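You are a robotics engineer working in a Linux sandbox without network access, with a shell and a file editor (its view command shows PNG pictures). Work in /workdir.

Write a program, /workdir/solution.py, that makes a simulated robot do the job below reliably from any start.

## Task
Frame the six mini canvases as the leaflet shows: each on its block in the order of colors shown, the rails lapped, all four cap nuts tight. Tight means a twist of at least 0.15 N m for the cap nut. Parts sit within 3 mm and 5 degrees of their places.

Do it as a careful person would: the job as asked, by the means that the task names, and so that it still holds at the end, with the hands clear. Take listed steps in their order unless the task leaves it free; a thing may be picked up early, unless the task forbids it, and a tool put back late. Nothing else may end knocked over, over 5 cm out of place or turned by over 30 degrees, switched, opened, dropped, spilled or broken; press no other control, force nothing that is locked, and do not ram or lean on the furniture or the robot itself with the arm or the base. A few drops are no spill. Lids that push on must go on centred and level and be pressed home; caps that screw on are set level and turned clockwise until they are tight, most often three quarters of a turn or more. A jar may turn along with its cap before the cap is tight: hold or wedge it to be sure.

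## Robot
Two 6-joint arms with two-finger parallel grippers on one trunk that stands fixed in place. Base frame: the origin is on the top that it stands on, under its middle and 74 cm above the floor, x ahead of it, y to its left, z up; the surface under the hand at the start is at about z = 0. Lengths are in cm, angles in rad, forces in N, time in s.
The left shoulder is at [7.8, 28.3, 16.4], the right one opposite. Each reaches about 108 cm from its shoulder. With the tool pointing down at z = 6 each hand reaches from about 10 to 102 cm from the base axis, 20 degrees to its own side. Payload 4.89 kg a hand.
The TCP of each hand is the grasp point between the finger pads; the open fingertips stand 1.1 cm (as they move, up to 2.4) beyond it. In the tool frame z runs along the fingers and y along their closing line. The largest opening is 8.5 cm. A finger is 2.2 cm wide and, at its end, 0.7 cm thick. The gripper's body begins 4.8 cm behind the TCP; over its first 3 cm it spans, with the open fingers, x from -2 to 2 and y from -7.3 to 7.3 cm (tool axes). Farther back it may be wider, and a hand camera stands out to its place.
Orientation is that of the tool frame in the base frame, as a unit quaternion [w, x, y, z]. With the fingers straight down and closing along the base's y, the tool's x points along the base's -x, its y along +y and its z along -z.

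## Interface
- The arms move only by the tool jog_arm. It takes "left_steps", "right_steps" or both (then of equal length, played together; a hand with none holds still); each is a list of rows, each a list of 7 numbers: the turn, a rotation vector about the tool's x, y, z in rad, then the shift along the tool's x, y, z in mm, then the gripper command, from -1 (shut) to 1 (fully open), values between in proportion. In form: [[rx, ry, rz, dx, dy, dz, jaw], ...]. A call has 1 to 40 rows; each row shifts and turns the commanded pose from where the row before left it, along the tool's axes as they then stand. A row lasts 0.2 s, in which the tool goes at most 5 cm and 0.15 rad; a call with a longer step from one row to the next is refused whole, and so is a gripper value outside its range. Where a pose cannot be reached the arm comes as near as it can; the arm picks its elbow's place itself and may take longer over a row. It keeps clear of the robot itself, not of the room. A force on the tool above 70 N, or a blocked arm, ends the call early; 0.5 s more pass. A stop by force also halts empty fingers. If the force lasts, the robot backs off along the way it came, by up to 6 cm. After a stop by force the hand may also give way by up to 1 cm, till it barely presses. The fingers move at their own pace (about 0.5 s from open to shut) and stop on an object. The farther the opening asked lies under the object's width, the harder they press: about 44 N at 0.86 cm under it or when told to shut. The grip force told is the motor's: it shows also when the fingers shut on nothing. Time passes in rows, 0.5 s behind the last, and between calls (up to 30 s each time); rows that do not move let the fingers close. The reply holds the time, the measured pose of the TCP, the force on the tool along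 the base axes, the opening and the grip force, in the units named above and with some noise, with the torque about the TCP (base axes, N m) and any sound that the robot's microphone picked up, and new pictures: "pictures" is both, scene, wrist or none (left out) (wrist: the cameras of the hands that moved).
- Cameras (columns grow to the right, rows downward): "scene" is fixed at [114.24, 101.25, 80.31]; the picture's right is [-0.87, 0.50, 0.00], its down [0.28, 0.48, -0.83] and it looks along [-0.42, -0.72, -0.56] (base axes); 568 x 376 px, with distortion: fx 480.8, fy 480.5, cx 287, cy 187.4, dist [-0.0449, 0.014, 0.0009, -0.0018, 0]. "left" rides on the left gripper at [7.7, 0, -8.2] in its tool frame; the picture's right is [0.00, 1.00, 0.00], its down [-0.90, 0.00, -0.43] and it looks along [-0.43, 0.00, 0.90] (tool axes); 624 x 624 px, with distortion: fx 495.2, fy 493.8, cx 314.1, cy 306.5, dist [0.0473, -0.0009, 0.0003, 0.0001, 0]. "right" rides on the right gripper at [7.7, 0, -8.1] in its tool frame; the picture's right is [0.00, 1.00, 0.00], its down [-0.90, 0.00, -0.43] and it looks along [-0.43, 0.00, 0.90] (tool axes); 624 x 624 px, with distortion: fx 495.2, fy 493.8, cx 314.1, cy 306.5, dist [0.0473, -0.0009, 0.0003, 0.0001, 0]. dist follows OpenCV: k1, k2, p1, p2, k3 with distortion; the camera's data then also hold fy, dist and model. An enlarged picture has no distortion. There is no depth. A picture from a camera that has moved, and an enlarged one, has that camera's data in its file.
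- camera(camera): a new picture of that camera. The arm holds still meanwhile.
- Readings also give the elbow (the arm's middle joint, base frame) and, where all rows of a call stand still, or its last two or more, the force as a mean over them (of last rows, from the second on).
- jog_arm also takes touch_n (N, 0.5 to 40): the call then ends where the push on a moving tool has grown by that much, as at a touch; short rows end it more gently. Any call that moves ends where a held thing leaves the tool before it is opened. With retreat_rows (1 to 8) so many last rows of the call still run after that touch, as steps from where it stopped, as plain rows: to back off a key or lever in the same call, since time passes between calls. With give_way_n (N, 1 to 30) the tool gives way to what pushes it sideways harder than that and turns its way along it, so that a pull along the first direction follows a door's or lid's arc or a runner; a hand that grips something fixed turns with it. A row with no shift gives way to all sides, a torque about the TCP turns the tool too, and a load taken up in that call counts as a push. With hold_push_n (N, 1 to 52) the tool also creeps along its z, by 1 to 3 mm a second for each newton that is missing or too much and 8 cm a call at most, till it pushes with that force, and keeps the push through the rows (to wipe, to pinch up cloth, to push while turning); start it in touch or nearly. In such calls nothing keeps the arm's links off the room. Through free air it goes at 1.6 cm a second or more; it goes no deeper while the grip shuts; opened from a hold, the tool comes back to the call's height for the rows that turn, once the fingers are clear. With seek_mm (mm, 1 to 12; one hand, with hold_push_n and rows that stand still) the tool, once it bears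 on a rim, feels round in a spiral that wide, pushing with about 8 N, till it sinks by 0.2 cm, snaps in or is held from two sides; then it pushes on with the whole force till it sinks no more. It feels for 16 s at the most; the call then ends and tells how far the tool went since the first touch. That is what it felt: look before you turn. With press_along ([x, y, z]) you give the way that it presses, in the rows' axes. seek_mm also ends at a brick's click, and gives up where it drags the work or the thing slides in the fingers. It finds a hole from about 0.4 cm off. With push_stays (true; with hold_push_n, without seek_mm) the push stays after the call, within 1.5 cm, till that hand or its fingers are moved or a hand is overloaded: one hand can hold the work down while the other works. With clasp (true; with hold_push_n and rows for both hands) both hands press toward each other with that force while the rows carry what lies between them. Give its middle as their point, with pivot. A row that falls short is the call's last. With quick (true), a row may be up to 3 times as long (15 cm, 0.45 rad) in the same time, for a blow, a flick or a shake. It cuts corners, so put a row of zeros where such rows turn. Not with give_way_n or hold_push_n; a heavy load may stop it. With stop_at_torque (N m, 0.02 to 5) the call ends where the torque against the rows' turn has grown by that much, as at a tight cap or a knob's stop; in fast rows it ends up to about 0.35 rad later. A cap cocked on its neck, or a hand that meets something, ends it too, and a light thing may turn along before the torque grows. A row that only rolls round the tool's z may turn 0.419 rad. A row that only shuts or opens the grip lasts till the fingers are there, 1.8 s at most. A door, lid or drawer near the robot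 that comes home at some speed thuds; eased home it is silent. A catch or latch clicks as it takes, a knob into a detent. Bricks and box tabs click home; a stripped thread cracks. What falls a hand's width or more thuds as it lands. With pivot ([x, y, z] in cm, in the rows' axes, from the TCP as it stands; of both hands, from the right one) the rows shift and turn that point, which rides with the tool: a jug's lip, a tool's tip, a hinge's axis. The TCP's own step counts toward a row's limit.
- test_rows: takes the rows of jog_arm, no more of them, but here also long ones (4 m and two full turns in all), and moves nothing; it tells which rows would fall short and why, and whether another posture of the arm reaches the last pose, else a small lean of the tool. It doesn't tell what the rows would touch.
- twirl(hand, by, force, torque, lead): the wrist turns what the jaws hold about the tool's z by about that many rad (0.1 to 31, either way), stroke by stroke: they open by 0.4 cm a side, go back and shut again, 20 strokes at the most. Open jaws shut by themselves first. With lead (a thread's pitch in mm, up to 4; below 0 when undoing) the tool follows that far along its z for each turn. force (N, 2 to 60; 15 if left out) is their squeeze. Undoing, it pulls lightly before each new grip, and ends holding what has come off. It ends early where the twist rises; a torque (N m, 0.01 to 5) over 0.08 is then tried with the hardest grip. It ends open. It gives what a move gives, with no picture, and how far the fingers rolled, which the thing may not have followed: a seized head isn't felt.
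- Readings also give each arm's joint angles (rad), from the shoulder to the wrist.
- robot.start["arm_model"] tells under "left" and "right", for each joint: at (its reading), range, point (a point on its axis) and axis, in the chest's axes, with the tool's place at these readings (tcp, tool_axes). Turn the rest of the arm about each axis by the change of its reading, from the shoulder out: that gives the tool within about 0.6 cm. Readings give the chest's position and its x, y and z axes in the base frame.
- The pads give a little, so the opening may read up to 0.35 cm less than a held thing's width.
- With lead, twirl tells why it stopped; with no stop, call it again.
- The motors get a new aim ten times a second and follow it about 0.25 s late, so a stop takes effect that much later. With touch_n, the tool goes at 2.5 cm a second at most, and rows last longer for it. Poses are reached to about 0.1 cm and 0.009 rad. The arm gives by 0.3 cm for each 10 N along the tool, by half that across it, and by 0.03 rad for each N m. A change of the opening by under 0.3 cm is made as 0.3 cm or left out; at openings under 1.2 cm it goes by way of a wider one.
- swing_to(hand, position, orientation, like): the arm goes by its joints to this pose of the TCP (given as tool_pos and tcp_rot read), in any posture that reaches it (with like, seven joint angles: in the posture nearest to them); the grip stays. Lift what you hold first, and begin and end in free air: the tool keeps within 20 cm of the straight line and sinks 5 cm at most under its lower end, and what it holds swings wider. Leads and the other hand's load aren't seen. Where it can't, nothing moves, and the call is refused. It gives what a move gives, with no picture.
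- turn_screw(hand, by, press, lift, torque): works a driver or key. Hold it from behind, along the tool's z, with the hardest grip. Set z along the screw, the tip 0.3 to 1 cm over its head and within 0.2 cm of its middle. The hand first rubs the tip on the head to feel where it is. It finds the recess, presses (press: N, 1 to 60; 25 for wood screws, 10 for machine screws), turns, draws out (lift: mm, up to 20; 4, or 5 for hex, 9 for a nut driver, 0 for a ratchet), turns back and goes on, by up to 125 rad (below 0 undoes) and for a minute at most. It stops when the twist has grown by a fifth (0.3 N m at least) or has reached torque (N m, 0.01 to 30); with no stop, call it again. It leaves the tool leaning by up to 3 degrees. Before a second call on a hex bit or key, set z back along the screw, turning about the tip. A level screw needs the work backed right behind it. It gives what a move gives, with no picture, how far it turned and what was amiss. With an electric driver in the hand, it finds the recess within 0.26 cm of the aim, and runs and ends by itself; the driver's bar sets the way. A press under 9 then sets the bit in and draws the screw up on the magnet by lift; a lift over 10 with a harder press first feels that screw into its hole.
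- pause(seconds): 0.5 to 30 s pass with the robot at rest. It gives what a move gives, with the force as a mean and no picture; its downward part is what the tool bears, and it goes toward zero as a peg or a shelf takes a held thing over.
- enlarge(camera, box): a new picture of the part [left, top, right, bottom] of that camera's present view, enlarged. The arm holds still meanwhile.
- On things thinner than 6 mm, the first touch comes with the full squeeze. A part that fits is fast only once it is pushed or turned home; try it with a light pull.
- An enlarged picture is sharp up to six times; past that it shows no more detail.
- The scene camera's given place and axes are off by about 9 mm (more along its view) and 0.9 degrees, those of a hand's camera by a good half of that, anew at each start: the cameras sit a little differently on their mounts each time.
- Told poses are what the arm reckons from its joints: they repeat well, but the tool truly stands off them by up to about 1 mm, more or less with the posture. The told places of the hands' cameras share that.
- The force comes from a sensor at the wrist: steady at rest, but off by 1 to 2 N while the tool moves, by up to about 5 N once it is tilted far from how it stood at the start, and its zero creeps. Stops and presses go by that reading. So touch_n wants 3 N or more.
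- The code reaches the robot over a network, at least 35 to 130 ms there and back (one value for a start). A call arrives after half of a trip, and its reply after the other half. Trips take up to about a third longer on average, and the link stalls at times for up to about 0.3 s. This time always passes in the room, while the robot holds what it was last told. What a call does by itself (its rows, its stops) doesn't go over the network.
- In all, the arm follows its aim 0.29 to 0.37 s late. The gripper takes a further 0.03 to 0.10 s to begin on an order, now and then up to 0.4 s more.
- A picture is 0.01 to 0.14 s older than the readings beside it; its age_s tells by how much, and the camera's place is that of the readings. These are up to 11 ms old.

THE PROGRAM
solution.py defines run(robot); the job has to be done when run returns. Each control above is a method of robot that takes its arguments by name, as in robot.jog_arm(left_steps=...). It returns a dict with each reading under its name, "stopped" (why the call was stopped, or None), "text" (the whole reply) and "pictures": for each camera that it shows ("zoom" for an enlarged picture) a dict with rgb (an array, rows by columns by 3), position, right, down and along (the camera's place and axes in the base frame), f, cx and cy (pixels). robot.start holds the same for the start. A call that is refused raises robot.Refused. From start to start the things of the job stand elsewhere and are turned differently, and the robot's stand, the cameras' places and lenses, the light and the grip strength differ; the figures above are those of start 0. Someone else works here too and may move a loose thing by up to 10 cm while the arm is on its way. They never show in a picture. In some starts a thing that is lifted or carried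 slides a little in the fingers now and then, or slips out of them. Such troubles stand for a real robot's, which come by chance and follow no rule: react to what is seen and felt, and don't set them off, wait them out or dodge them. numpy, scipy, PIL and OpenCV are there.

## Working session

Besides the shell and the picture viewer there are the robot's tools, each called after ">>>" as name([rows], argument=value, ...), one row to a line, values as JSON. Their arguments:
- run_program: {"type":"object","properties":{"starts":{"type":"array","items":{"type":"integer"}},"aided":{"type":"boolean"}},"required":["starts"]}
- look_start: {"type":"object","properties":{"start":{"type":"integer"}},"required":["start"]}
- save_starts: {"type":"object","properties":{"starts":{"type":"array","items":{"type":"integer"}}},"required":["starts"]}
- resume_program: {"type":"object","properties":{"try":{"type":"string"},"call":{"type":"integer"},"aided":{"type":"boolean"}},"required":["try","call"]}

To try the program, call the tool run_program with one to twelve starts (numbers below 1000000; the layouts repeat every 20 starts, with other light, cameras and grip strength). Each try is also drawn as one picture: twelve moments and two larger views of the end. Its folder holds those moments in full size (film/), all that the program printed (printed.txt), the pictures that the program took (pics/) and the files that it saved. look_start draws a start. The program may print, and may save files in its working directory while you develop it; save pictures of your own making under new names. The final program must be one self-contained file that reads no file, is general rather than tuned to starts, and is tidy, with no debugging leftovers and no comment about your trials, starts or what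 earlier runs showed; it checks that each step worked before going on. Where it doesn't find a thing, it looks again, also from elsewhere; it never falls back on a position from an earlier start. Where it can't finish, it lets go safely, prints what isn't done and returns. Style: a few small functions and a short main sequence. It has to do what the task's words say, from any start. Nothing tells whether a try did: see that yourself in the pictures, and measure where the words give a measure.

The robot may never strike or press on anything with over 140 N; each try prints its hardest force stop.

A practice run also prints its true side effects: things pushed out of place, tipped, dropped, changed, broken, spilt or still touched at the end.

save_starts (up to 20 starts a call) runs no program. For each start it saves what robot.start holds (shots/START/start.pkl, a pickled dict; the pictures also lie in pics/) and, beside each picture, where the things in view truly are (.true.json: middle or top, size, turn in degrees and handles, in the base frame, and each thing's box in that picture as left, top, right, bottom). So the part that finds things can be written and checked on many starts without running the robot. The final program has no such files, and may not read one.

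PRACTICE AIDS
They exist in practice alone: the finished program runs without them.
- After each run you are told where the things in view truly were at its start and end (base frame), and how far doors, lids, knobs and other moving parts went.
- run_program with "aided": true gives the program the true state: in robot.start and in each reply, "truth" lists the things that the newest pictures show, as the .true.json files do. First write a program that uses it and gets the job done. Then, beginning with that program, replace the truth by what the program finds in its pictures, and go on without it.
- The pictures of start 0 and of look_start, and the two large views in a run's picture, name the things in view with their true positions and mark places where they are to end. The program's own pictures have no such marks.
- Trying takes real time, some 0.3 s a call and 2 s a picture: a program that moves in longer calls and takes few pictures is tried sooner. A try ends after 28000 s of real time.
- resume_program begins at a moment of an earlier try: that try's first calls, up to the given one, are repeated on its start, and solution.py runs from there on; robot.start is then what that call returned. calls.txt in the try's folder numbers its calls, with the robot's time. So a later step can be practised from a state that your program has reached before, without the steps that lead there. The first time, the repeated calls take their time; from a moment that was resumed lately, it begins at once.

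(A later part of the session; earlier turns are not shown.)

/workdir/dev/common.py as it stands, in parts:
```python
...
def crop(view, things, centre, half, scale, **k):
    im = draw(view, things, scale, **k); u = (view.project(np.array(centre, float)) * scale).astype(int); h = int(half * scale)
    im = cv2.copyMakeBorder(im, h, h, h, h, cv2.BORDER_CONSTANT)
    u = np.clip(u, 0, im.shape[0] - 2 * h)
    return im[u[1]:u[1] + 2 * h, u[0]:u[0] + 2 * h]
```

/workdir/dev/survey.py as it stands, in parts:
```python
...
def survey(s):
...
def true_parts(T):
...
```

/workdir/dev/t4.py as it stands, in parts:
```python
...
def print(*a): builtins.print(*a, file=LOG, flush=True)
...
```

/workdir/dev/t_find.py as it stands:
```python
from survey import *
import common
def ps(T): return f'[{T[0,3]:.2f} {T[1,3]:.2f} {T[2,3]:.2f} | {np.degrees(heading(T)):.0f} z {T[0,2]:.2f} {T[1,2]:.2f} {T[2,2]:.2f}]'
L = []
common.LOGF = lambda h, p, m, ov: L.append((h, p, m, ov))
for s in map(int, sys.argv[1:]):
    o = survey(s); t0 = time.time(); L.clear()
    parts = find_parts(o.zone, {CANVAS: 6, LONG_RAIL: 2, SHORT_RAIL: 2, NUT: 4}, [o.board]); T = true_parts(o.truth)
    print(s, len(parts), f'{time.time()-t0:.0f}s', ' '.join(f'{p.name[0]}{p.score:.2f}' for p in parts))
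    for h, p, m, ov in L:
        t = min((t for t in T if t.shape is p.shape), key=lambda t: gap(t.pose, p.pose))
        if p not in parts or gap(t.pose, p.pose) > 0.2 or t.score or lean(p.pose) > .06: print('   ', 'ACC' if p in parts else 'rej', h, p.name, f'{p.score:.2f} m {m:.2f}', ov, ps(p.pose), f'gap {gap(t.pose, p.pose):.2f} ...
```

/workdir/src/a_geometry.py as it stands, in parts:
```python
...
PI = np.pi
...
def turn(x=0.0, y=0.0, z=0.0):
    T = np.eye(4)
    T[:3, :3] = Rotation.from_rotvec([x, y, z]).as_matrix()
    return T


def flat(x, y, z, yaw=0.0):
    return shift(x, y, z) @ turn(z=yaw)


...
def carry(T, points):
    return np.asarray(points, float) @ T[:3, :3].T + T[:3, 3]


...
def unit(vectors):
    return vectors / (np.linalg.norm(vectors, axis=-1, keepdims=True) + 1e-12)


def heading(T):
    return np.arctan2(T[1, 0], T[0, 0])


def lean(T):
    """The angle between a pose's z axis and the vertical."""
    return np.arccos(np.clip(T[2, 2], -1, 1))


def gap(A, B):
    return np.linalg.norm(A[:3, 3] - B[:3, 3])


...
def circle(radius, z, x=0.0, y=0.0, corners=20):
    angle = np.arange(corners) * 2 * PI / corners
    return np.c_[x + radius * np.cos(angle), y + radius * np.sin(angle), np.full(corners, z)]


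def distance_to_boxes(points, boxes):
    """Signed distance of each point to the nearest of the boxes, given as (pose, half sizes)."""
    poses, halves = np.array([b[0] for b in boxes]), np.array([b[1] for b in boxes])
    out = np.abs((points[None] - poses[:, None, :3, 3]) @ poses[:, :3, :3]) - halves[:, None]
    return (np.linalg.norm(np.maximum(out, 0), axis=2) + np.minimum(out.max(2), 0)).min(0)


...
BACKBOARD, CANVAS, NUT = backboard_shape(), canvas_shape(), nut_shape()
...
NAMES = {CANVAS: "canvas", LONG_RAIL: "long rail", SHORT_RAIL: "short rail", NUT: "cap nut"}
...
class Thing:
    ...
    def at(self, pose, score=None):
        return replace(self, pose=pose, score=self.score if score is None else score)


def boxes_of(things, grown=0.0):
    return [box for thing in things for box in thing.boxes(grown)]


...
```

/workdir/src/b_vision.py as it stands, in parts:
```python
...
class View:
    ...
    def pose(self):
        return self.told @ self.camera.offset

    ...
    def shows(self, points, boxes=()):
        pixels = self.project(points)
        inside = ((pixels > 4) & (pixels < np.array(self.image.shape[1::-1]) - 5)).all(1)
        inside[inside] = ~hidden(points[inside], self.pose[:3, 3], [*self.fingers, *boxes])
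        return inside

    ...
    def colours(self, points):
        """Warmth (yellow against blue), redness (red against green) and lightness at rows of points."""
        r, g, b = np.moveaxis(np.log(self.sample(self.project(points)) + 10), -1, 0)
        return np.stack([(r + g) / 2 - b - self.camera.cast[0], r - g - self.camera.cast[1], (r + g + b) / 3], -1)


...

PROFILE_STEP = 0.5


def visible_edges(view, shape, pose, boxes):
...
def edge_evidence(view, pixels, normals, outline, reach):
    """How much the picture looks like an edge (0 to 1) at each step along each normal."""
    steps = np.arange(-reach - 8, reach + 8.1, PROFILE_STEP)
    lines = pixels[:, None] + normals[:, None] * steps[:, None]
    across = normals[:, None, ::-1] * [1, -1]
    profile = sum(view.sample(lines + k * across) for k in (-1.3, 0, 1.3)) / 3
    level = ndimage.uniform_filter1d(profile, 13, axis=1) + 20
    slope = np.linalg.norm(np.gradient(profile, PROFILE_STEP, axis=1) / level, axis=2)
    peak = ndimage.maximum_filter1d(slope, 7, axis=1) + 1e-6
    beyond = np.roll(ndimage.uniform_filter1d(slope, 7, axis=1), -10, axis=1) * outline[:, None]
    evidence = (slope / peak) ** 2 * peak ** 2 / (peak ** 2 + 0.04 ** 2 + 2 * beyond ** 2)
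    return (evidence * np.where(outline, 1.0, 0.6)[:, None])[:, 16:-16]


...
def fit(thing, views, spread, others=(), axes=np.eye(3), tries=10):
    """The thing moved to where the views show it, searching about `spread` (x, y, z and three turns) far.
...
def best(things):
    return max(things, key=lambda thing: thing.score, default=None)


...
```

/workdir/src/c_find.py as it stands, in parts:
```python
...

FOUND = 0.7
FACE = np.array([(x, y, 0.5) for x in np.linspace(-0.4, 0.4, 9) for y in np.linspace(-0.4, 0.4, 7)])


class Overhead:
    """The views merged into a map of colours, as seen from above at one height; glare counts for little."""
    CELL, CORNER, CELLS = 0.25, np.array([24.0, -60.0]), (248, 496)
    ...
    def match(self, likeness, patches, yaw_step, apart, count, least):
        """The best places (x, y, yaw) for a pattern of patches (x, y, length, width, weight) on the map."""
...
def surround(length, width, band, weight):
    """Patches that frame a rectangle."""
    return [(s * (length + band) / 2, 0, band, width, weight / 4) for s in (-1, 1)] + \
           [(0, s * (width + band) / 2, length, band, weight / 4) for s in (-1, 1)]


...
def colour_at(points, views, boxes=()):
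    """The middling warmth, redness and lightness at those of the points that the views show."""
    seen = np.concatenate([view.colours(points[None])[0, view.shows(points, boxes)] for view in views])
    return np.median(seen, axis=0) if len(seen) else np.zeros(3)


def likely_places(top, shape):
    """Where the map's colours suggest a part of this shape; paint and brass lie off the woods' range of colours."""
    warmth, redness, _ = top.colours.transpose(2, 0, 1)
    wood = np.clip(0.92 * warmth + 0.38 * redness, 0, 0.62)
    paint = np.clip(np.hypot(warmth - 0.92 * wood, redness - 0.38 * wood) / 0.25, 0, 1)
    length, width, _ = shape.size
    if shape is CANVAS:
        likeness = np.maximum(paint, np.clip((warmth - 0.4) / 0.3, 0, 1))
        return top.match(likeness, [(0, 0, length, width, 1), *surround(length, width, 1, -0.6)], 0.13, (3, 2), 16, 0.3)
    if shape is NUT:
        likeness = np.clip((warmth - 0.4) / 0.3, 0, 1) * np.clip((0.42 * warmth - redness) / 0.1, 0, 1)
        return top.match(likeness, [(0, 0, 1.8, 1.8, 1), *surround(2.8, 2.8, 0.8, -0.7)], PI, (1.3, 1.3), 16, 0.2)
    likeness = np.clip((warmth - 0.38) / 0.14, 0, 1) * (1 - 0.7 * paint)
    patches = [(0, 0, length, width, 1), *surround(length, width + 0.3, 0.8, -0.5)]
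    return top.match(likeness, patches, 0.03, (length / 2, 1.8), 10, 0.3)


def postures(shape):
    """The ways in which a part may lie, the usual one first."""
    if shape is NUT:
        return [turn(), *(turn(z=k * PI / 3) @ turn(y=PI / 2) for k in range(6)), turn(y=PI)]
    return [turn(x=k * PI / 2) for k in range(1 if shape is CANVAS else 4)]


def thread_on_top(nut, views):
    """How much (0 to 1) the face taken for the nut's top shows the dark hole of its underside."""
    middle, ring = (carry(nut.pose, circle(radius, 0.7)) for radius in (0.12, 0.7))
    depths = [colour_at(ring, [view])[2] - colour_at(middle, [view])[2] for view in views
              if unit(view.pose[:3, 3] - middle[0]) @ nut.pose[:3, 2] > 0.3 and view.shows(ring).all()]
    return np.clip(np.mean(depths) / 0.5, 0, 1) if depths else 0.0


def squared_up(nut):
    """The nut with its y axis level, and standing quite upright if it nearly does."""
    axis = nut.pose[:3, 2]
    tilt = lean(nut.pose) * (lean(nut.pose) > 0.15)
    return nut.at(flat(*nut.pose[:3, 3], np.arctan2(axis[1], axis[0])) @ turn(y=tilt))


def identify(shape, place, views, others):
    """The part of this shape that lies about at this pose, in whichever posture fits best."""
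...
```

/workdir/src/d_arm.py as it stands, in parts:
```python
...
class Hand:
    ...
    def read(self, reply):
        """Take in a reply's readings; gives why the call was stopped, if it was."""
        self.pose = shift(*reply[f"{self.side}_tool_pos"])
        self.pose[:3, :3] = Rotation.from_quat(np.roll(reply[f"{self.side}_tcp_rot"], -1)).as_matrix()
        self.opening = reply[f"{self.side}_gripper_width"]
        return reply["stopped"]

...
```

```bash
cd /workdir && python3 - <<'EOF'
p='src/c_find.py'; s=open(p).read()
s=s[:s.index('def likely_places')]+'''def likely_places(top, shape):
    """Where the map's colours suggest a part of this shape; paint and brass lie off the woods' range of colours."""
    warmth, redness, _ = top.colours.transpose(2, 0, 1)
    wood = np.clip(0.92 * warmth + 0.38 * redness, 0, 0.62)
    paint = np.clip(np.hypot(warmth - 0.92 * wood, redness - 0.38 * wood) / 0.25, 0, 1)
    length, width, _ = shape.size
    if shape is CANVAS:
        likeness = np.maximum(paint, np.clip((warmth - 0.38) / 0.2, 0, 1))
        return top.match(likeness, [(0, 0, length, width, 1), *surround(length, width, 1, -0.6)], 0.13, (1, 1), 40, 0.35)
    if shape is NUT:
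        likeness = np.clip((warmth - 0.4) / 0.3, 0, 1) * np.clip((0.42 * warmth - redness) / 0.1, 0, 1)
        return top.match(likeness, [(0, 0, 1.8, 1.8, 1), *surround(2.8, 2.8, 0.8, -0.7)], PI, (1.3, 1.3), 30, 0.2)
    likeness = np.clip((warmth - 0.38) / 0.14, 0, 1) * (1 - 0.7 * paint)
    patches = [(0, 0, length, width, 0.6)]
    for side in (-1, 1):
        patches += [(side * (length / 2 - 1), 0, 2, 1.6, 0.2), (side * (length / 2 + 1.3), 0, 2, 1.6, -0.2), (0, side * 1.7, length, 0.8, -0.15)]
    return top.match(likeness, patches, 0.02, (length / 2, 1.8), 8, 0.35)


def postures(shape):
    """The ways in which a part may lie, the usual one first."""
    if shape is NUT:
        return [turn(), *(turn(z=k * PI / 3) @ turn(y=PI / 2) for k in range(6)), turn(y=PI)]
    return [turn(x=k * PI / 2) for k in range(1 if shape is CANVAS else 4)]


def thread_on_top(nut, views):
    """How much (0 to 1) the face taken for the nut's top shows the dark hole of its underside."""
    middle, ring = (carry(nut.pose, circle(radius, 0.7)) for radius in (0.12, 0.7))
    depths = [colour_at(ring, [view])[2] - colour_at(middle, [view])[2] for view in views
              if unit(view.pose[:3, 3] - middle[0]) @ nut.pose[:3, 2] > 0.3 and view.shows(ring).all()]
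    return np.clip(np.mean(depths) / 0.5, 0, 1) if depths else 0.0


def squared_up(nut):
    """The nut with its y axis level, and standing quite upright if it nearly does."""
    axis = nut.pose[:3, 2]
    tilt = lean(nut.pose) * (lean(nut.pose) > 0.15)
    return nut.at(flat(*nut.pose[:3, 3], np.arctan2(axis[1], axis[0])) @ turn(y=tilt))


def locate(part, views, others, tries=4):
    """The part where the views show it, near its present pose; lying square to the table is the likelier case."""
    level, tilted = SPREADS[part.shape]
    axes = turn(z=heading(part.pose))[:3, :3]
    found = fit(part, views, level, others, axes, tries)
    if found.score < 0.9:
        leaning = fit(found, views, tilted, others, axes, tries)
        found = leaning if leaning.score > found.score + 0.03 else found
    if part.shape is NUT:
        return squared_up(found.at(found.pose, found.score - 0.4 * thread_on_top(found, views)))
    return found


def identify(shape, place, views, others):
    """The part of this shape that lies about at this place, in whichever posture fits best."""
    ends = carry(place, [(-shape.size[0] / 2, 0, 0), (shape.size[0] / 2, 0, 0)])
    views = sorted((view for view in views if view.shows(ends).any()), key=lambda view: gap(view.pose, place))[:4]
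    found = []
    for posture in postures(shape):
        found.append(locate(Thing(NAMES[shape], shape, place @ posture), views, others))
        if found[-1].score > 0.88:
            break
    part = best(found)
    part.colour = colour_at(carry(part.pose, FACE * shape.size), views, boxes_of(others))
    return part


def overlaps(shape, pose, things):
    """Whether a part at this pose would stand inside one of the things."""
    inner = np.array(list(product(np.linspace(-1, 1, 15), (-1, 0, 1), (0,)))) * (shape.size / 2 - 0.8)
    return distance_to_boxes(carry(pose, inner), boxes_of(things)).min() < -0.15


def find_parts(views, wanted, known):
    """The loose parts that the views show beside the known things, up to the wanted number of each shape."""
    found = []
    for height in (2.2, 4.2):
        top = Overhead(views, height)
        for shapes in (RAILS, (CANVAS,), (NUT,)):
            places = [(*place, shape) for shape in shapes for place in likely_places(top, shape)]
            for x, y, yaw, _, shape in sorted(places, key=lambda place: -place[3]):
                others, place = [*known, *found], flat(x, y, height - 0.6, yaw)
                if sum(part.shape is shape for part in found) < wanted[shape] and not overlaps(shape, place, others):
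                    part = identify(shape, place, views, others)
                    LOGF(height, part, _, overlaps(shape, part.pose, others))
                    if part.score > FOUND and not overlaps(shape, part.pose, others):
                        found.append(part)
        if len(found) == sum(wanted.values()):
            break
    return found
'''
s=s.replace('''FOUND = 0.7
''','''FOUND = 0.7
# How far to search for a part that lies square to the table, and for one that leans.
SPREADS = {CANVAS: ((0.4, 0.4, 0.4, 0, 0, 0.08), (0.4, 0.4, 0.5, 0.17, 0.15, 0.05)),
           NUT: ((0.4, 0.4, 0.5, 0, 0, 0.3), (0.3, 0.3, 0.3, 0.3, 0.3, 0.1)),
           **dict.fromkeys(RAILS, ((0.7, 0.3, 0.5, 0, 0, 0.015), (0.4, 0.3, 0.5, 0.15, 0.04, 0.01)))}
''')
open(p,'w').write(s)
EOF
cd dev; sed -i 's/gap(t.pose, p.pose) > 0.2 or t.score/gap(t.pose, p.pose) > 0.3 or (t.score and abs(t.score - np.degrees(lean(p.pose))) > 4)/; s/or lean(p.pose) > .06:/or (not t.score and lean(p.pose) > .06):/' t_find.py
export OMP_NUM_THREADS=1; (python3 t_find.py 20 21 22 23 24 25 26 27 28 29 > /tmp/a.txt 2>&1 & python3 t_find.py 30 31 32 33 34 35 36 37 38 39 > /tmp/b.txt 2>&1; wait); cat /tmp/a.txt /tmp/b.txt
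```

```text
20 14 28s l0.86 s0.80 s0.81 l0.82 c0.84 c0.82 c0.85 c0.78 c0.83 c0.81 c0.93 c0.91 c0.92 c0.83
21 14 27s s0.75 l0.83 s0.82 l0.80 c0.82 c0.83 c0.81 c0.73 c0.85 c0.83 c0.91 c0.92 c0.91 c0.85
    rej 2.2 canvas 0.51 m 0.71 False [59.72 18.43 1.41 | 89 z -0.00 -0.00 1.00] gap 1.41 tilt 0 0
22 14 25s l0.79 s0.77 s0.81 l0.84 c0.81 c0.79 c0.79 c0.72 c0.81 c0.77 c0.92 c0.91 c0.91 c0.83
23 14 25s s0.77 l0.89 s0.85 l0.85 c0.83 c0.82 c0.87 c0.77 c0.83 c0.83 c0.93 c0.94 c0.93 c0.88
24 14 21s s0.79 l0.84 s0.80 l0.81 c0.84 c0.81 c0.84 c0.80 c0.80 c0.80 c0.91 c0.92 c0.88 c0.90
25 14 35s s0.74 l0.84 s0.80 l0.84 c0.85 c0.81 c0.81 c0.77 c0.79 c0.80 c0.93 c0.93 c0.84 c0.87
    ACC 2.2 canvas 0.85 m 0.90 False [49.37 39.37 1.74 | -179 z 0.03 -0.07 1.00] gap 0.31 tilt 0 4
    ACC 2.2 canvas 0.77 m 0.81 False [60.52 39.38 1.79 | -180 z 0.16 0.01 0.99] gap 0.31 tilt 0 9
26 14 23s l0.76 l0.79 s0.80 s0.84 c0.81 c0.85 c0.81 c0.78 c0.79 c0.80 c0.92 c0.92 c0.92 c0.90
27 14 24s l0.84 l0.84 s0.82 s0.81 c0.76 c0.78 c0.88 c0.73 c0.77 c0.83 c0.91 c0.90 c0.91 c0.91
    ACC 2.2 canvas 0.73 m 0.74 False [63.16 45.09 1.14 | 174 z -0.05 -0.15 0.99] gap 0.41 tilt 0 9
28 14 17s s0.90 l0.87 s0.80 l0.84 c0.87 c0.89 c0.82 c0.76 c0.83 c0.78 c0.93 c0.93 c0.94 c0.88
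29 14 31s l0.80 l0.87 s0.81 s0.83 c0.74 c0.78 c0.76 c0.74 c0.75 c0.83 c0.89 c0.89 c0.89 c0.81
    ACC 2.2 canvas 0.74 m 0.79 False [60.78 39.63 0.50 | -0 z -0.18 -0.01 0.98] gap 1.04 tilt 0 11
    rej 2.2 canvas 0.61 m 0.67 False [65.39 22.27 0.45 | 158 z 0.34 0.08 0.94] gap 1.43 tilt 0 21
30 14 25s l0.84 s0.76 s0.86 l0.88 c0.83 c0.79 c0.82 c0.82 c0.83 c0.73 c0.91 c0.92 c0.91 c0.86
    rej 2.2 canvas 0.70 m 0.81 False [55.54 39.62 1.49 | 0 z -0.00 0.00 1.00] gap 0.13 tilt 0 0
    rej 2.2 canvas 0.63 m 0.65 False [54.17 40.17 1.47 | 89 z -0.00 0.00 1.00] gap 1.48 tilt 0 0
    rej 2.2 canvas 0.70 m 0.64 False [55.58 39.64 0.45 | 0 z -0.00 -0.00 1.00] gap 1.07 tilt 0 0
    rej 2.2 canvas 0.63 m 0.64 False [54.18 40.17 1.47 | 89 z 0.00 -0.00 1.00] gap 1.48 tilt 0 0
    rej 2.2 canvas 0.70 m 0.63 False [55.58 39.64 0.45 | -180 z -0.00 -0.00 1.00] gap 1.07 tilt 0 0
    ACC 2.2 canvas 0.73 m 0.62 False [55.63 39.60 0.86 | -180 z -0.20 0.03 0.98] gap 0.66 tilt 0 11
31 14 37s s0.83 l0.82 s0.81 l0.83 c0.80 c0.83 c0.79 c0.75 c0.80 c0.76 c0.91 c0.88 c0.87 c0.86
    ACC 2.2 canvas 0.79 m 0.88 False [44.33 31.08 1.74 | 1 z 0.00 -0.00 1.00] gap 0.30 tilt 0 0
32 12 73s l0.84 l0.86 s0.84 s0.82 c0.78 c0.75 c0.78 c0.72 c0.86 c0.80 c0.80 c0.88
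    rej 2.2 canvas 0.67 m 0.73 False [55.56 39.53 0.85 | -180 z -0.19 0.04 0.98] gap 0.65 tilt 0 11
    rej 2.2 canvas 0.68 m 0.61 False [44.46 22.54 1.36 | 0 z 0.00 -0.00 1.00] gap 0.15 tilt 0 0
    rej 2.2 canvas 0.55 m 0.59 False [54.12 40.19 1.38 | 90 z 0.00 0.00 1.00] gap 1.54 tilt 0 0
    rej 2.2 canvas 0.52 m 0.58 False [54.13 21.54 1.42 | 90 z -0.00 -0.00 1.00] gap 1.68 tilt 0 0
    rej 2.2 canvas 0.55 m 0.57 False [54.12 40.19 1.38 | 90 z -0.00 0.00 1.00] gap 1.54 tilt 0 0
    rej 2.2 canvas 0.64 m 0.56 False [55.13 39.20 1.38 | 179 z 0.00 0.00 1.00] gap 0.50 tilt 0 0
    rej 2.2 canvas 0.70 m 0.56 False [55.55 39.52 0.87 | -180 z -0.19 0.03 0.98] gap 0.63 tilt 0 11
    rej 2.2 canvas 0.66 m 0.55 False [55.46 22.55 1.44 | -180 z -0.00 -0.00 1.00] gap 0.09 tilt 0 0
    rej 2.2 canvas 0.70 m 0.54 False [55.55 39.52 0.87 | 0 z -0.19 0.03 0.98] gap 0.64 tilt 0 11
    rej 2.2 canvas 0.55 m 0.53 False [42.99 22.16 2.15 | 90 z -0.00 0.00 1.00] gap 1.68 tilt 0 0
    rej 2.2 canvas 0.58 m 0.52 False [56.33 40.15 0.42 | 89 z -0.03 0.31 0.95] gap 1.51 tilt 0 18
    rej 2.2 canvas 0.68 m 0.52 False [44.48 22.54 1.33 | -180 z 0.00 -0.00 1.00] gap 0.18 tilt 0 0
    rej 2.2 canvas 0.50 m 0.51 False [54.14 21.82 1.36 | 90 z 0.00 -0.00 1.00] gap 1.53 tilt 0 0
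    rej 2.2 canvas 0.40 m 0.51 False [55.66 22.70 0.37 | 128 z -0.00 0.00 1.00] gap 1.16 tilt 0 0
    rej 4.2 canvas 0.77 m 0.74 True [43.90 39.55 1.56 | 3 z 0.34 -0.10 0.93] gap 0.61 tilt 0 21
    rej 4.2 canvas 0.82 m 0.73 True [55.21 30.68 0.84 | -179 z 0.12 -0.09 0.99] gap 0.80 tilt 0 8
    rej 4.2 canvas 0.88 m 0.72 True [44.50 31.02 1.34 | 180 z 0.00 0.01 1.00] gap 0.16 tilt 0 1
    rej 4.2 canvas 0.67 m 0.69 False [55.10 39.57 1.70 | -0 z -0.05 -0.11 0.99] gap 0.45 tilt 0 7
    rej 4.2 canvas 0.67 m 0.69 False [55.09 39.57 1.70 | -0 z -0.05 -0.11 0.99] gap 0.46 tilt 0 7
    rej 4.2 canvas 0.58 m 0.68 False [42.83 39.05 3.90 | 90 z -0.07 -0.04 1.00] gap 2.96 tilt 0 5
    rej 4.2 canvas 0.85 m 0.67 True [44.45 31.00 1.39 | 0 z -0.03 0.01 1.00] gap 0.12 tilt 0 2
    rej 4.2 canvas 0.78 m 0.65 True [43.92 39.56 1.43 | 3 z 0.33 -0.11 0.94] gap 0.59 tilt 0 20
    rej 4.2 canvas 0.61 m 0.64 False [42.65 30.57 6.44 | 89 z -0.06 0.12 0.99] gap 5.29 tilt 0 8
    rej 4.2 canvas 0.67 m 0.63 False [55.12 22.50 1.82 | -180 z -0.06 0.12 0.99] gap 0.50 tilt 0 8
    rej 4.2 canvas 0.52 m 0.63 False [54.13 21.54 1.42 | 90 z 0.00 0.00 1.00] gap 1.68 tilt 0 0
    rej 4.2 canvas 0.53 m 0.62 False [54.02 39.12 3.54 | 90 z -0.00 0.00 1.00] gap 2.55 tilt 0 0
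    rej 4.2 canvas 0.91 m 0.60 True [55.47 31.07 1.36 | 179 z -0.04 0.01 1.00] gap 0.16 tilt 0 2
    rej 4.2 canvas 0.56 m 0.60 False [42.90 22.26 3.17 | 89 z -0.00 0.00 1.00] gap 2.32 tilt 0 0
    rej 4.2 canvas 0.68 m 0.60 False [55.13 22.51 1.78 | 180 z -0.08 0.10 0.99] gap 0.46 tilt 0 8
    rej 4.2 canvas 0.63 m 0.59 False [43.91 21.64 3.24 | -180 z -0.00 -0.00 1.00] gap 2.02 tilt 0 0
    rej 4.2 canvas 0.52 m 0.59 False [54.07 40.22 3.29 | 90 z 0.00 -0.02 1.00] gap 2.40 tilt 0 1
    rej 4.2 canvas 0.46 m 0.59 True [67.43 -28.77 2.92 | 8 z 0.08 -0.19 0.98] gap 52.66 tilt 0 12
    rej 4.2 canvas 0.59 m 0.59 False [54.14 22.00 1.03 | 91 z -0.04 -0.42 0.91] gap 1.52 tilt 0 25
    rej 4.2 canvas 0.66 m 0.58 False [55.47 22.55 1.43 | -180 z -0.05 0.00 1.00] gap 0.09 tilt 0 3
    rej 4.2 canvas 0.86 m 0.58 True [55.48 31.03 1.50 | 180 z -0.01 0.01 1.00] gap 0.03 tilt 0 1
    rej 4.2 canvas 0.57 m 0.58 False [44.61 39.02 4.32 | 91 z 0.04 -0.12 0.99] gap 2.86 tilt 0 7
    rej 4.2 canvas 0.90 m 0.57 True [55.46 31.02 1.48 | 180 z -0.02 -0.01 1.00] gap 0.05 tilt 0 1
    rej 4.2 canvas 0.72 m 0.57 True [44.09 22.67 0.83 | 180 z -0.09 0.01 1.00] gap 0.80 tilt 0 5
    rej 4.2 canvas 0.56 m 0.56 False [42.89 39.13 3.43 | 89 z -0.00 -0.00 1.00] gap 2.53 tilt 0 0
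    rej 4.2 canvas 0.45 m 0.56 False [45.16 32.32 2.47 | 89 z 0.00 -0.00 1.00] gap 1.76 tilt 0 0
    rej 4.2 canvas 0.77 m 0.56 True [44.08 39.20 0.92 | 179 z -0.10 0.14 0.98] gap 0.78 tilt 0 10
    rej 4.2 canvas 0.87 m 0.55 True [44.45 39.55 1.45 | -180 z -0.00 -0.00 1.00] gap 0.08 tilt 0 0
    rej 4.2 canvas 0.66 m 0.55 False [55.16 22.52 1.72 | -0 z -0.11 0.08 0.99] gap 0.40 tilt 0 8
    rej 4.2 canvas 0.72 m 0.55 True [43.99 30.95 2.47 | -0 z -0.09 0.29 0.95] gap 1.10 tilt 0 18
    rej 4.2 canvas 0.55 m 0.54 False [42.99 22.16 2.14 | 89 z -0.00 0.00 1.00] gap 1.68 tilt 0 0
    rej 4.2 canvas 0.62 m 0.54 False [41.72 -38.40 3.95 | 1 z -0.00 -0.00 1.00] gap 61.02 tilt 0 0
    rej 4.2 canvas 0.81 m 0.53 True [55.17 30.81 0.55 | 179 z 0.24 0.03 0.97] gap 1.02 tilt 0 14
    rej 4.2 canvas 0.52 m 0.53 False [54.13 21.54 1.42 | 90 z 0.00 0.00 1.00] gap 1.68 tilt 0 0
    rej 4.2 canvas 0.77 m 0.53 True [44.12 30.81 0.46 | -1 z -0.13 -0.31 0.94] gap 1.12 tilt 0 20
    rej 4.2 canvas 0.46 m 0.53 True [67.52 -28.76 2.84 | -173 z 0.09 -0.18 0.98] gap 52.66 tilt 0 12
    rej 4.2 canvas 0.89 m 0.53 True [55.48 31.02 1.48 | 0 z 0.01 -0.02 1.00] gap 0.04 tilt 0 1
    rej 4.2 canvas 0.77 m 0.52 True [43.15 40.02 -0.26 | 87 z -0.06 0.47 0.88] gap 2.28 tilt 0 28
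    rej 4.2 canvas 0.68 m 0.52 False [43.98 22.51 2.23 | -180 z -0.06 -0.08 1.00] gap 0.90 tilt 0 6
    rej 4.2 canvas 0.61 m 0.52 False [43.88 30.20 3.31 | 180 z -0.07 -0.14 0.99] gap 2.07 tilt 0 9
33 14 21s l0.85 l0.82 s0.84 s0.83 c0.79 c0.79 c0.81 c0.77 c0.79 c0.86 c0.92 c0.93 c0.90 c0.92
34 14 16s l0.87 s0.76 s0.80 l0.82 c0.82 c0.82 c0.85 c0.77 c0.81 c0.78 c0.91 c0.90 c0.90 c0.93
    ACC 2.2 canvas 0.77 m 0.81 False [55.47 39.61 0.86 | -0 z -0.38 -0.01 0.93] gap 0.65 tilt 0 22
    ACC 2.2 canvas 0.81 m 0.72 False [55.34 25.45 1.60 | 179 z -0.10 -0.04 0.99] gap 0.32 tilt 0 6
    ACC 2.2 cap nut 0.90 m 0.96 False [66.78 19.79 1.38 | 10 z 0.00 0.00 1.00] gap 0.34 tilt 0 0
35 14 25s l0.84 l0.88 s0.79 s0.89 c0.81 c0.82 c0.85 c0.79 c0.86 c0.80 c0.92 c0.91 c0.90 c0.87
36 14 34s s0.78 l0.87 l0.84 s0.84 c0.81 c0.81 c0.83 c0.80 c0.87 c0.78 c0.92 c0.92 c0.84 c0.88
37 14 37s l0.80 s0.85 l0.85 s0.84 c0.82 c0.84 c0.86 c0.79 c0.87 c0.84 c0.90 c0.83 c0.94 c0.86
    rej 2.2 canvas 0.61 m 0.69 False [45.17 18.68 1.30 | 8 z -0.00 -0.00 1.00] gap 1.35 tilt 0 0
    rej 2.2 canvas 0.54 m 0.68 False [58.21 20.14 1.36 | 131 z -0.00 0.00 1.00] gap 1.52 tilt 0 0
    ACC 2.2 cap nut 0.86 m 0.88 False [66.85 18.18 0.93 | -93 z -0.03 -0.58 0.82] gap 0.37 tilt 33 35
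38 14 23s l0.79 l0.81 s0.78 s0.82 c0.79 c0.86 c0.78 c0.77 c0.78 c0.79 c0.91 c0.90 c0.91 c0.90
39 14 27s s0.87 l0.88 s0.84 l0.88 c0.87 c0.83 c0.81 c0.79 c0.81 c0.81 c0.92 c0.92 c0.87 c0.92
```

```bash
cd /workdir/dev && cat > t_c.py <<'EOF'
from survey import *
rows = []
for s, name in ((32, 'pink'), (32, 'yellow'), (34, 'pink'), (29, 'pink')):
    o = survey(s); T = true_parts(o.truth); p = [t for t in T if t.name == name][0]
    ends = carry(p.pose, [(-3.5, 0, 0), (3.5, 0, 0)])
    views = sorted((v for v in o.zone if v.shows(ends).any()), key=lambda v: gap(v.pose, p.pose))[:4]
    q = fit(p, views, (.1, .1, .1, 0, 0, .01), tries=0); print(q.score, [round(fit(q, [v], (.01,) * 6, tries=0).score, 2) for v in views])
    rows.append(np.hstack([crop(v, [q], q.pose[:3, 3], 80, 2.2) for v in views]))
cv2.imwrite('v.png', np.vstack(rows))
EOF
python3 t_c.py
```

```text
0.6382134075942 [np.float64(0.77), np.float64(0.68), np.float64(0.57), np.float64(0.56)]
0.6583889422773923 [np.float64(0.77), np.float64(0.62), np.float64(0.64), np.float64(0.62)]
0.7128403082750975 [np.float64(0.77), np.float64(0.67)]
0.6635026923829794 [np.float64(0.77), np.float64(0.57), np.float64(0.74), np.float64(0.59)]Traceback (most recent call last):
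  File "/workdir/dev/t_c.py", line 9, in <module>
    cv2.imwrite('v.png', np.vstack(rows))
                         ~~~~~~~~~^^^^^^
    return _nx.concatenate(arrs, 0, dtype=dtype, casting=casting)
           ~~~~~~~~~~~~~~~^^^^^^^^^^^^^^^^^^^^^^^^^^^^^^^^^^^^^^^
ValueError: all the input array dimensions except for the concatenation axis must match exactly, but along dimension 1, the array at index 0 has size 1408 and the array at index 2 has size 704
```

```bash
cd /workdir/dev && sed -i "s/(34, 'pink'), (29/(29/" t_c.py && python3 t_c.py
```

```text
0.6382134075942 [np.float64(0.77), np.float64(0.68), np.float64(0.57), np.float64(0.56)]
0.6583889422773923 [np.float64(0.77), np.float64(0.62), np.float64(0.64), np.float64(0.62)]
0.6635026923829794 [np.float64(0.77), np.float64(0.57), np.float64(0.74), np.float64(0.59)]
```

View /workdir/dev/v.png

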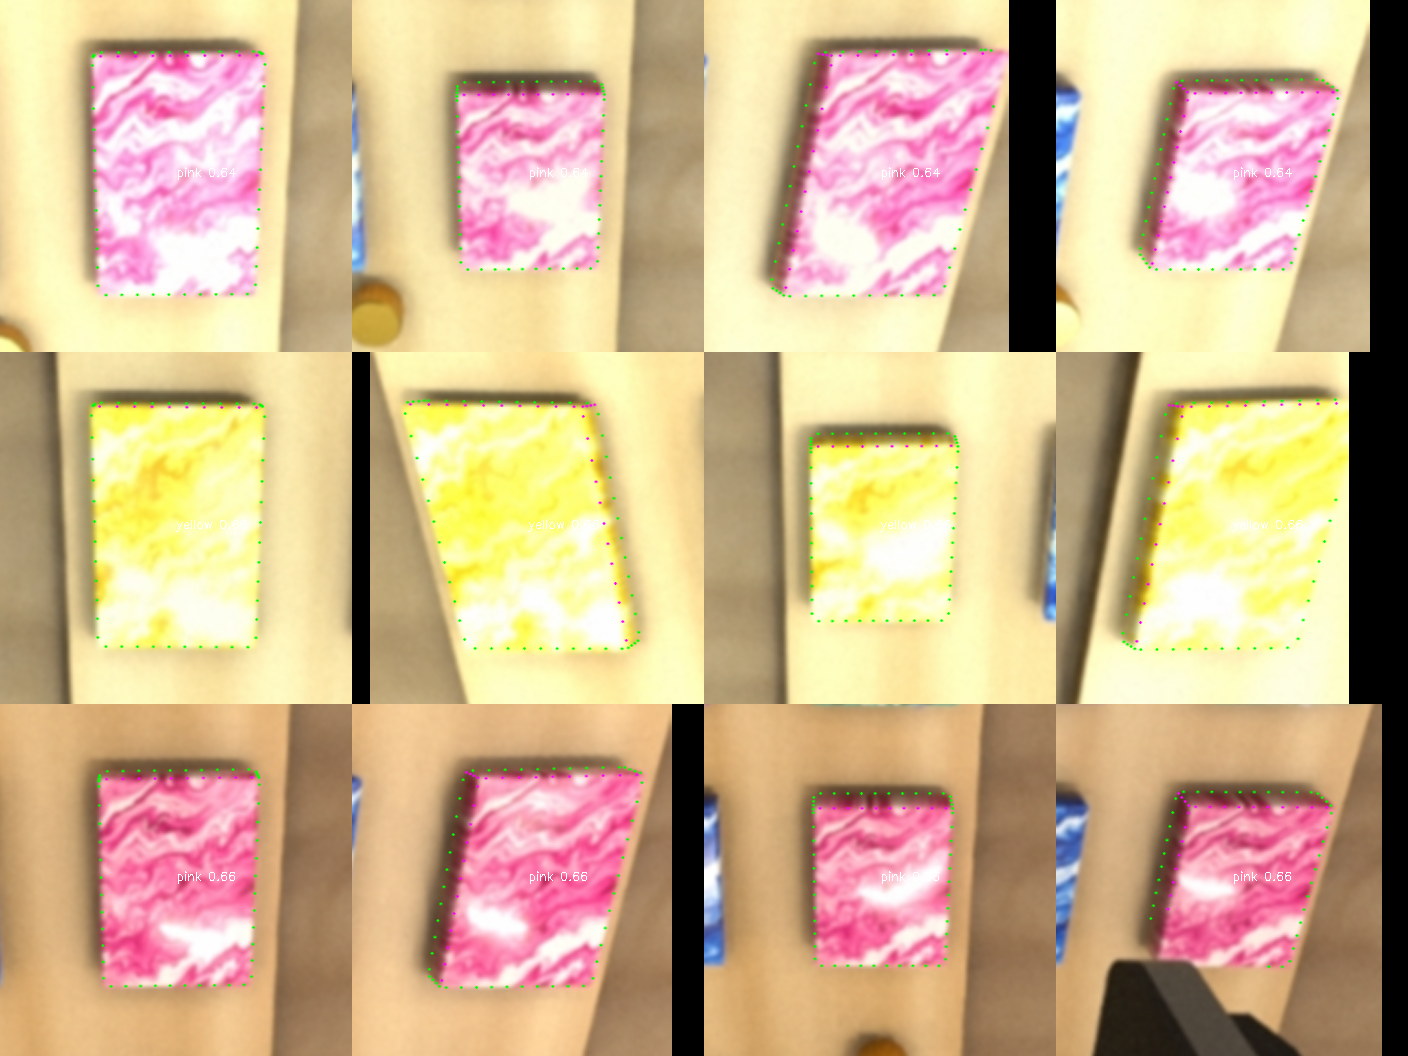

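```bash
cd /workdir && python3 - <<'EOF'
p='src/b_vision.py'; s=open(p).read()
s=s.replace('''    slope = np.linalg.norm(np.gradient(profile, PROFILE_STEP, axis=1) / level, axis=2)
''','''    slopes = np.gradient(profile, PROFILE_STEP, axis=1) / level
    slope = np.linalg.norm(slopes - KK[0] * slopes.mean(2, keepdims=True), axis=2)
''').replace("0.04 ** 2 + 2 * beyond ** 2","KK[1] ** 2 + KK[2] * beyond ** 2").replace("PROFILE_STEP = 0.5\n","PROFILE_STEP = 0.5\nKK = [0, 0.04, 2]\n")
open(p,'w').write(s)
EOF
cd dev && cat > t_k.py <<'EOF'
from survey import *
from collections import defaultdict
R = defaultdict(list)
SET = ((0, .04, 2), (.5, .025, 2), (.7, .02, 2), (.8, .015, 2), (.7, .02, .5))
for s in map(int, sys.argv[1:]):
    o = survey(s); T = true_parts(o.truth)
    for p in T:
        if p.score: continue
        ends = carry(p.pose, [(-p.shape.size[0] / 2, 0, 0), (p.shape.size[0] / 2, 0, 0)])
        views = sorted((v for v in o.zone if v.shows(ends).any()), key=lambda v: gap(v.pose, p.pose))[:4]
        oth = [t for t in T if t is not p]
        for k in SET:
            KK[:] = k
            q = fit(p, views, (.15, .15, .1, 0, 0, .01), oth, tries=1)
            w = fit(q, views, SPREADS[p.shape][1], oth, tries=3)
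            R[NAMES[p.shape][-4:], k].append((q.score, w.score - q.score, gap(w.pose, p.pose), lean(w.pose)))
for k in sorted(R):
    v = np.array(R[k]); print(k, len(v), 'score', np.percentile(v[:, 0], [0, 10, 50]), 'gain', np.percentile(v[:, 1], [90, 100]), 'gap', np.percentile(v[:, 2], [50, 90, 100]), 'lean', np.percentile(v[:, 3], [50, 90, 100]))
EOF
export OMP_NUM_THREADS=1; (python3 t_k.py 32 34 29 22 > /tmp/a.txt 2>&1 & python3 t_k.py 30 25 27 38 > /tmp/b.txt 2>&1; wait); cat /tmp/a.txt /tmp/b.txt
```

```text
(' nut', (0, 0.04, 2)) 13 score [0.804 0.868 0.909] gain [0.007 0.008] gap [0.131 0.171 0.337] lean [0.041 0.05  0.052]
(' nut', (0.5, 0.025, 2)) 13 score [0.846 0.906 0.931] gain [0.005 0.006] gap [0.132 0.169 0.358] lean [0.022 0.044 0.049]
(' nut', (0.7, 0.02, 0.5)) 13 score [0.901 0.942 0.958] gain [0.006 0.006] gap [0.13  0.165 0.375] lean [0.015 0.041 0.053]
(' nut', (0.7, 0.02, 2)) 13 score [0.874 0.928 0.947] gain [0.005 0.006] gap [0.129 0.165 0.374] lean [0.017 0.042 0.052]
(' nut', (0.8, 0.015, 2)) 13 score [0.905 0.945 0.957] gain [0.006 0.011] gap [0.127 0.176 0.38 ] lean [0.02  0.042 0.065]
('nvas', (0, 0.04, 2)) 24 score [0.639 0.668 0.776] gain [0.053 0.083] gap [0.119 0.612 1.049] lean [0.027 0.163 0.38 ]
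('nvas', (0.5, 0.025, 2)) 24 score [0.698 0.727 0.83 ] gain [0.025 0.037] gap [0.112 0.432 0.879] lean [0.042 0.145 0.189]
('nvas', (0.7, 0.02, 0.5)) 24 score [0.834 0.844 0.88 ] gain [0.023 0.038] gap [0.135 0.406 0.554] lean [0.072 0.163 0.188]
('nvas', (0.7, 0.02, 2)) 24 score [0.75  0.775 0.852] gain [0.028 0.039] gap [0.138 0.413 0.542] lean [0.074 0.16  0.166]
('nvas', (0.8, 0.015, 2)) 24 score [0.801 0.823 0.867] gain [0.029 0.05 ] gap [0.145 0.326 0.553] lean [0.082 0.162 0.184]
('rail', (0, 0.04, 2)) 16 score [0.765 0.782 0.819] gain [0.004 0.023] gap [0.14  0.177 0.191] lean [0.005 0.011 0.017]
('rail', (0.5, 0.025, 2)) 16 score [0.797 0.815 0.843] gain [0.003 0.018] gap [0.132 0.172 0.187] lean [0.006 0.013 0.017]
('rail', (0.7, 0.02, 0.5)) 16 score [0.874 0.882 0.894] gain [0.005 0.011] gap [0.128 0.164 0.183] lean [0.007 0.015 0.017]
('rail', (0.7, 0.02, 2)) 16 score [0.828 0.838 0.86 ] gain [0.004 0.013] gap [0.128 0.166 0.183] lean [0.007 0.015 0.017]
('rail', (0.8, 0.015, 2)) 16 score [0.863 0.866 0.878] gain [0.004 0.011] gap [0.121 0.16  0.182] lean [0.007 0.015 0.017]
(' nut', (0, 0.04, 2)) 13 score [0.898 0.904 0.911] gain [0.013 0.016] gap [0.079 0.139 0.14 ] lean [0.045 0.055 0.057]
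(' nut', (0.5, 0.025, 2)) 13 score [0.928 0.929 0.936] gain [0.007 0.008] gap [0.066 0.13  0.144] lean [0.028 0.04  0.043]
(' nut', (0.7, 0.02, 0.5)) 13 score [0.951 0.955 0.959] gain [0.003 0.003] gap [0.071 0.124 0.149] lean [0.017 0.028 0.037]
(' nut', (0.7, 0.02, 2)) 13 score [0.94  0.944 0.95 ] gain [0.003 0.003] gap [0.07  0.124 0.148] lean [0.017 0.028 0.038]
(' nut', (0.8, 0.015, 2)) 13 score [0.95  0.952 0.96 ] gain [0.002 0.003] gap [0.068 0.12  0.155] lean [0.016 0.028 0.036]
('nvas', (0, 0.04, 2)) 24 score [0.686 0.736 0.795] gain [0.028 0.042] gap [0.117 0.268 0.662] lean [0.018 0.166 0.2  ]
('nvas', (0.5, 0.025, 2)) 24 score [0.747 0.778 0.841] gain [0.015 0.02 ] gap [0.121 0.216 0.36 ] lean [0.016 0.073 0.141]
('nvas', (0.7, 0.02, 0.5)) 24 score [0.847 0.858 0.895] gain [0.021 0.038] gap [0.131 0.344 0.475] lean [0.045 0.15  0.16 ]
('nvas', (0.7, 0.02, 2)) 24 score [0.791 0.812 0.861] gain [0.025 0.033] gap [0.136 0.339 0.453] lean [0.044 0.148 0.183]
('nvas', (0.8, 0.015, 2)) 24 score [0.822 0.835 0.877] gain [0.041 0.068] gap [0.147 0.338 0.53 ] lean [0.054 0.153 0.157]
('rail', (0, 0.04, 2)) 16 score [0.738 0.772 0.818] gain [0.003 0.009] gap [0.144 0.187 0.218] lean [0.008 0.016 0.02 ]
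('rail', (0.5, 0.025, 2)) 16 score [0.78 0.8  0.84] gain [0.002 0.007] gap [0.133 0.185 0.201] lean [0.008 0.013 0.021]
('rail', (0.7, 0.02, 0.5)) 16 score [0.856 0.871 0.889] gain [0.001 0.003] gap [0.132 0.182 0.197] lean [0.008 0.013 0.024]
('rail', (0.7, 0.02, 2)) 16 score [0.806 0.826 0.857] gain [0.002 0.003] gap [0.131 0.182 0.196] lean [0.008 0.013 0.024]
('rail', (0.8, 0.015, 2)) 16 score [0.827 0.857 0.876] gain [0.001 0.002] gap [0.136 0.175 0.2  ] lean [0.007 0.012 0.027]
```

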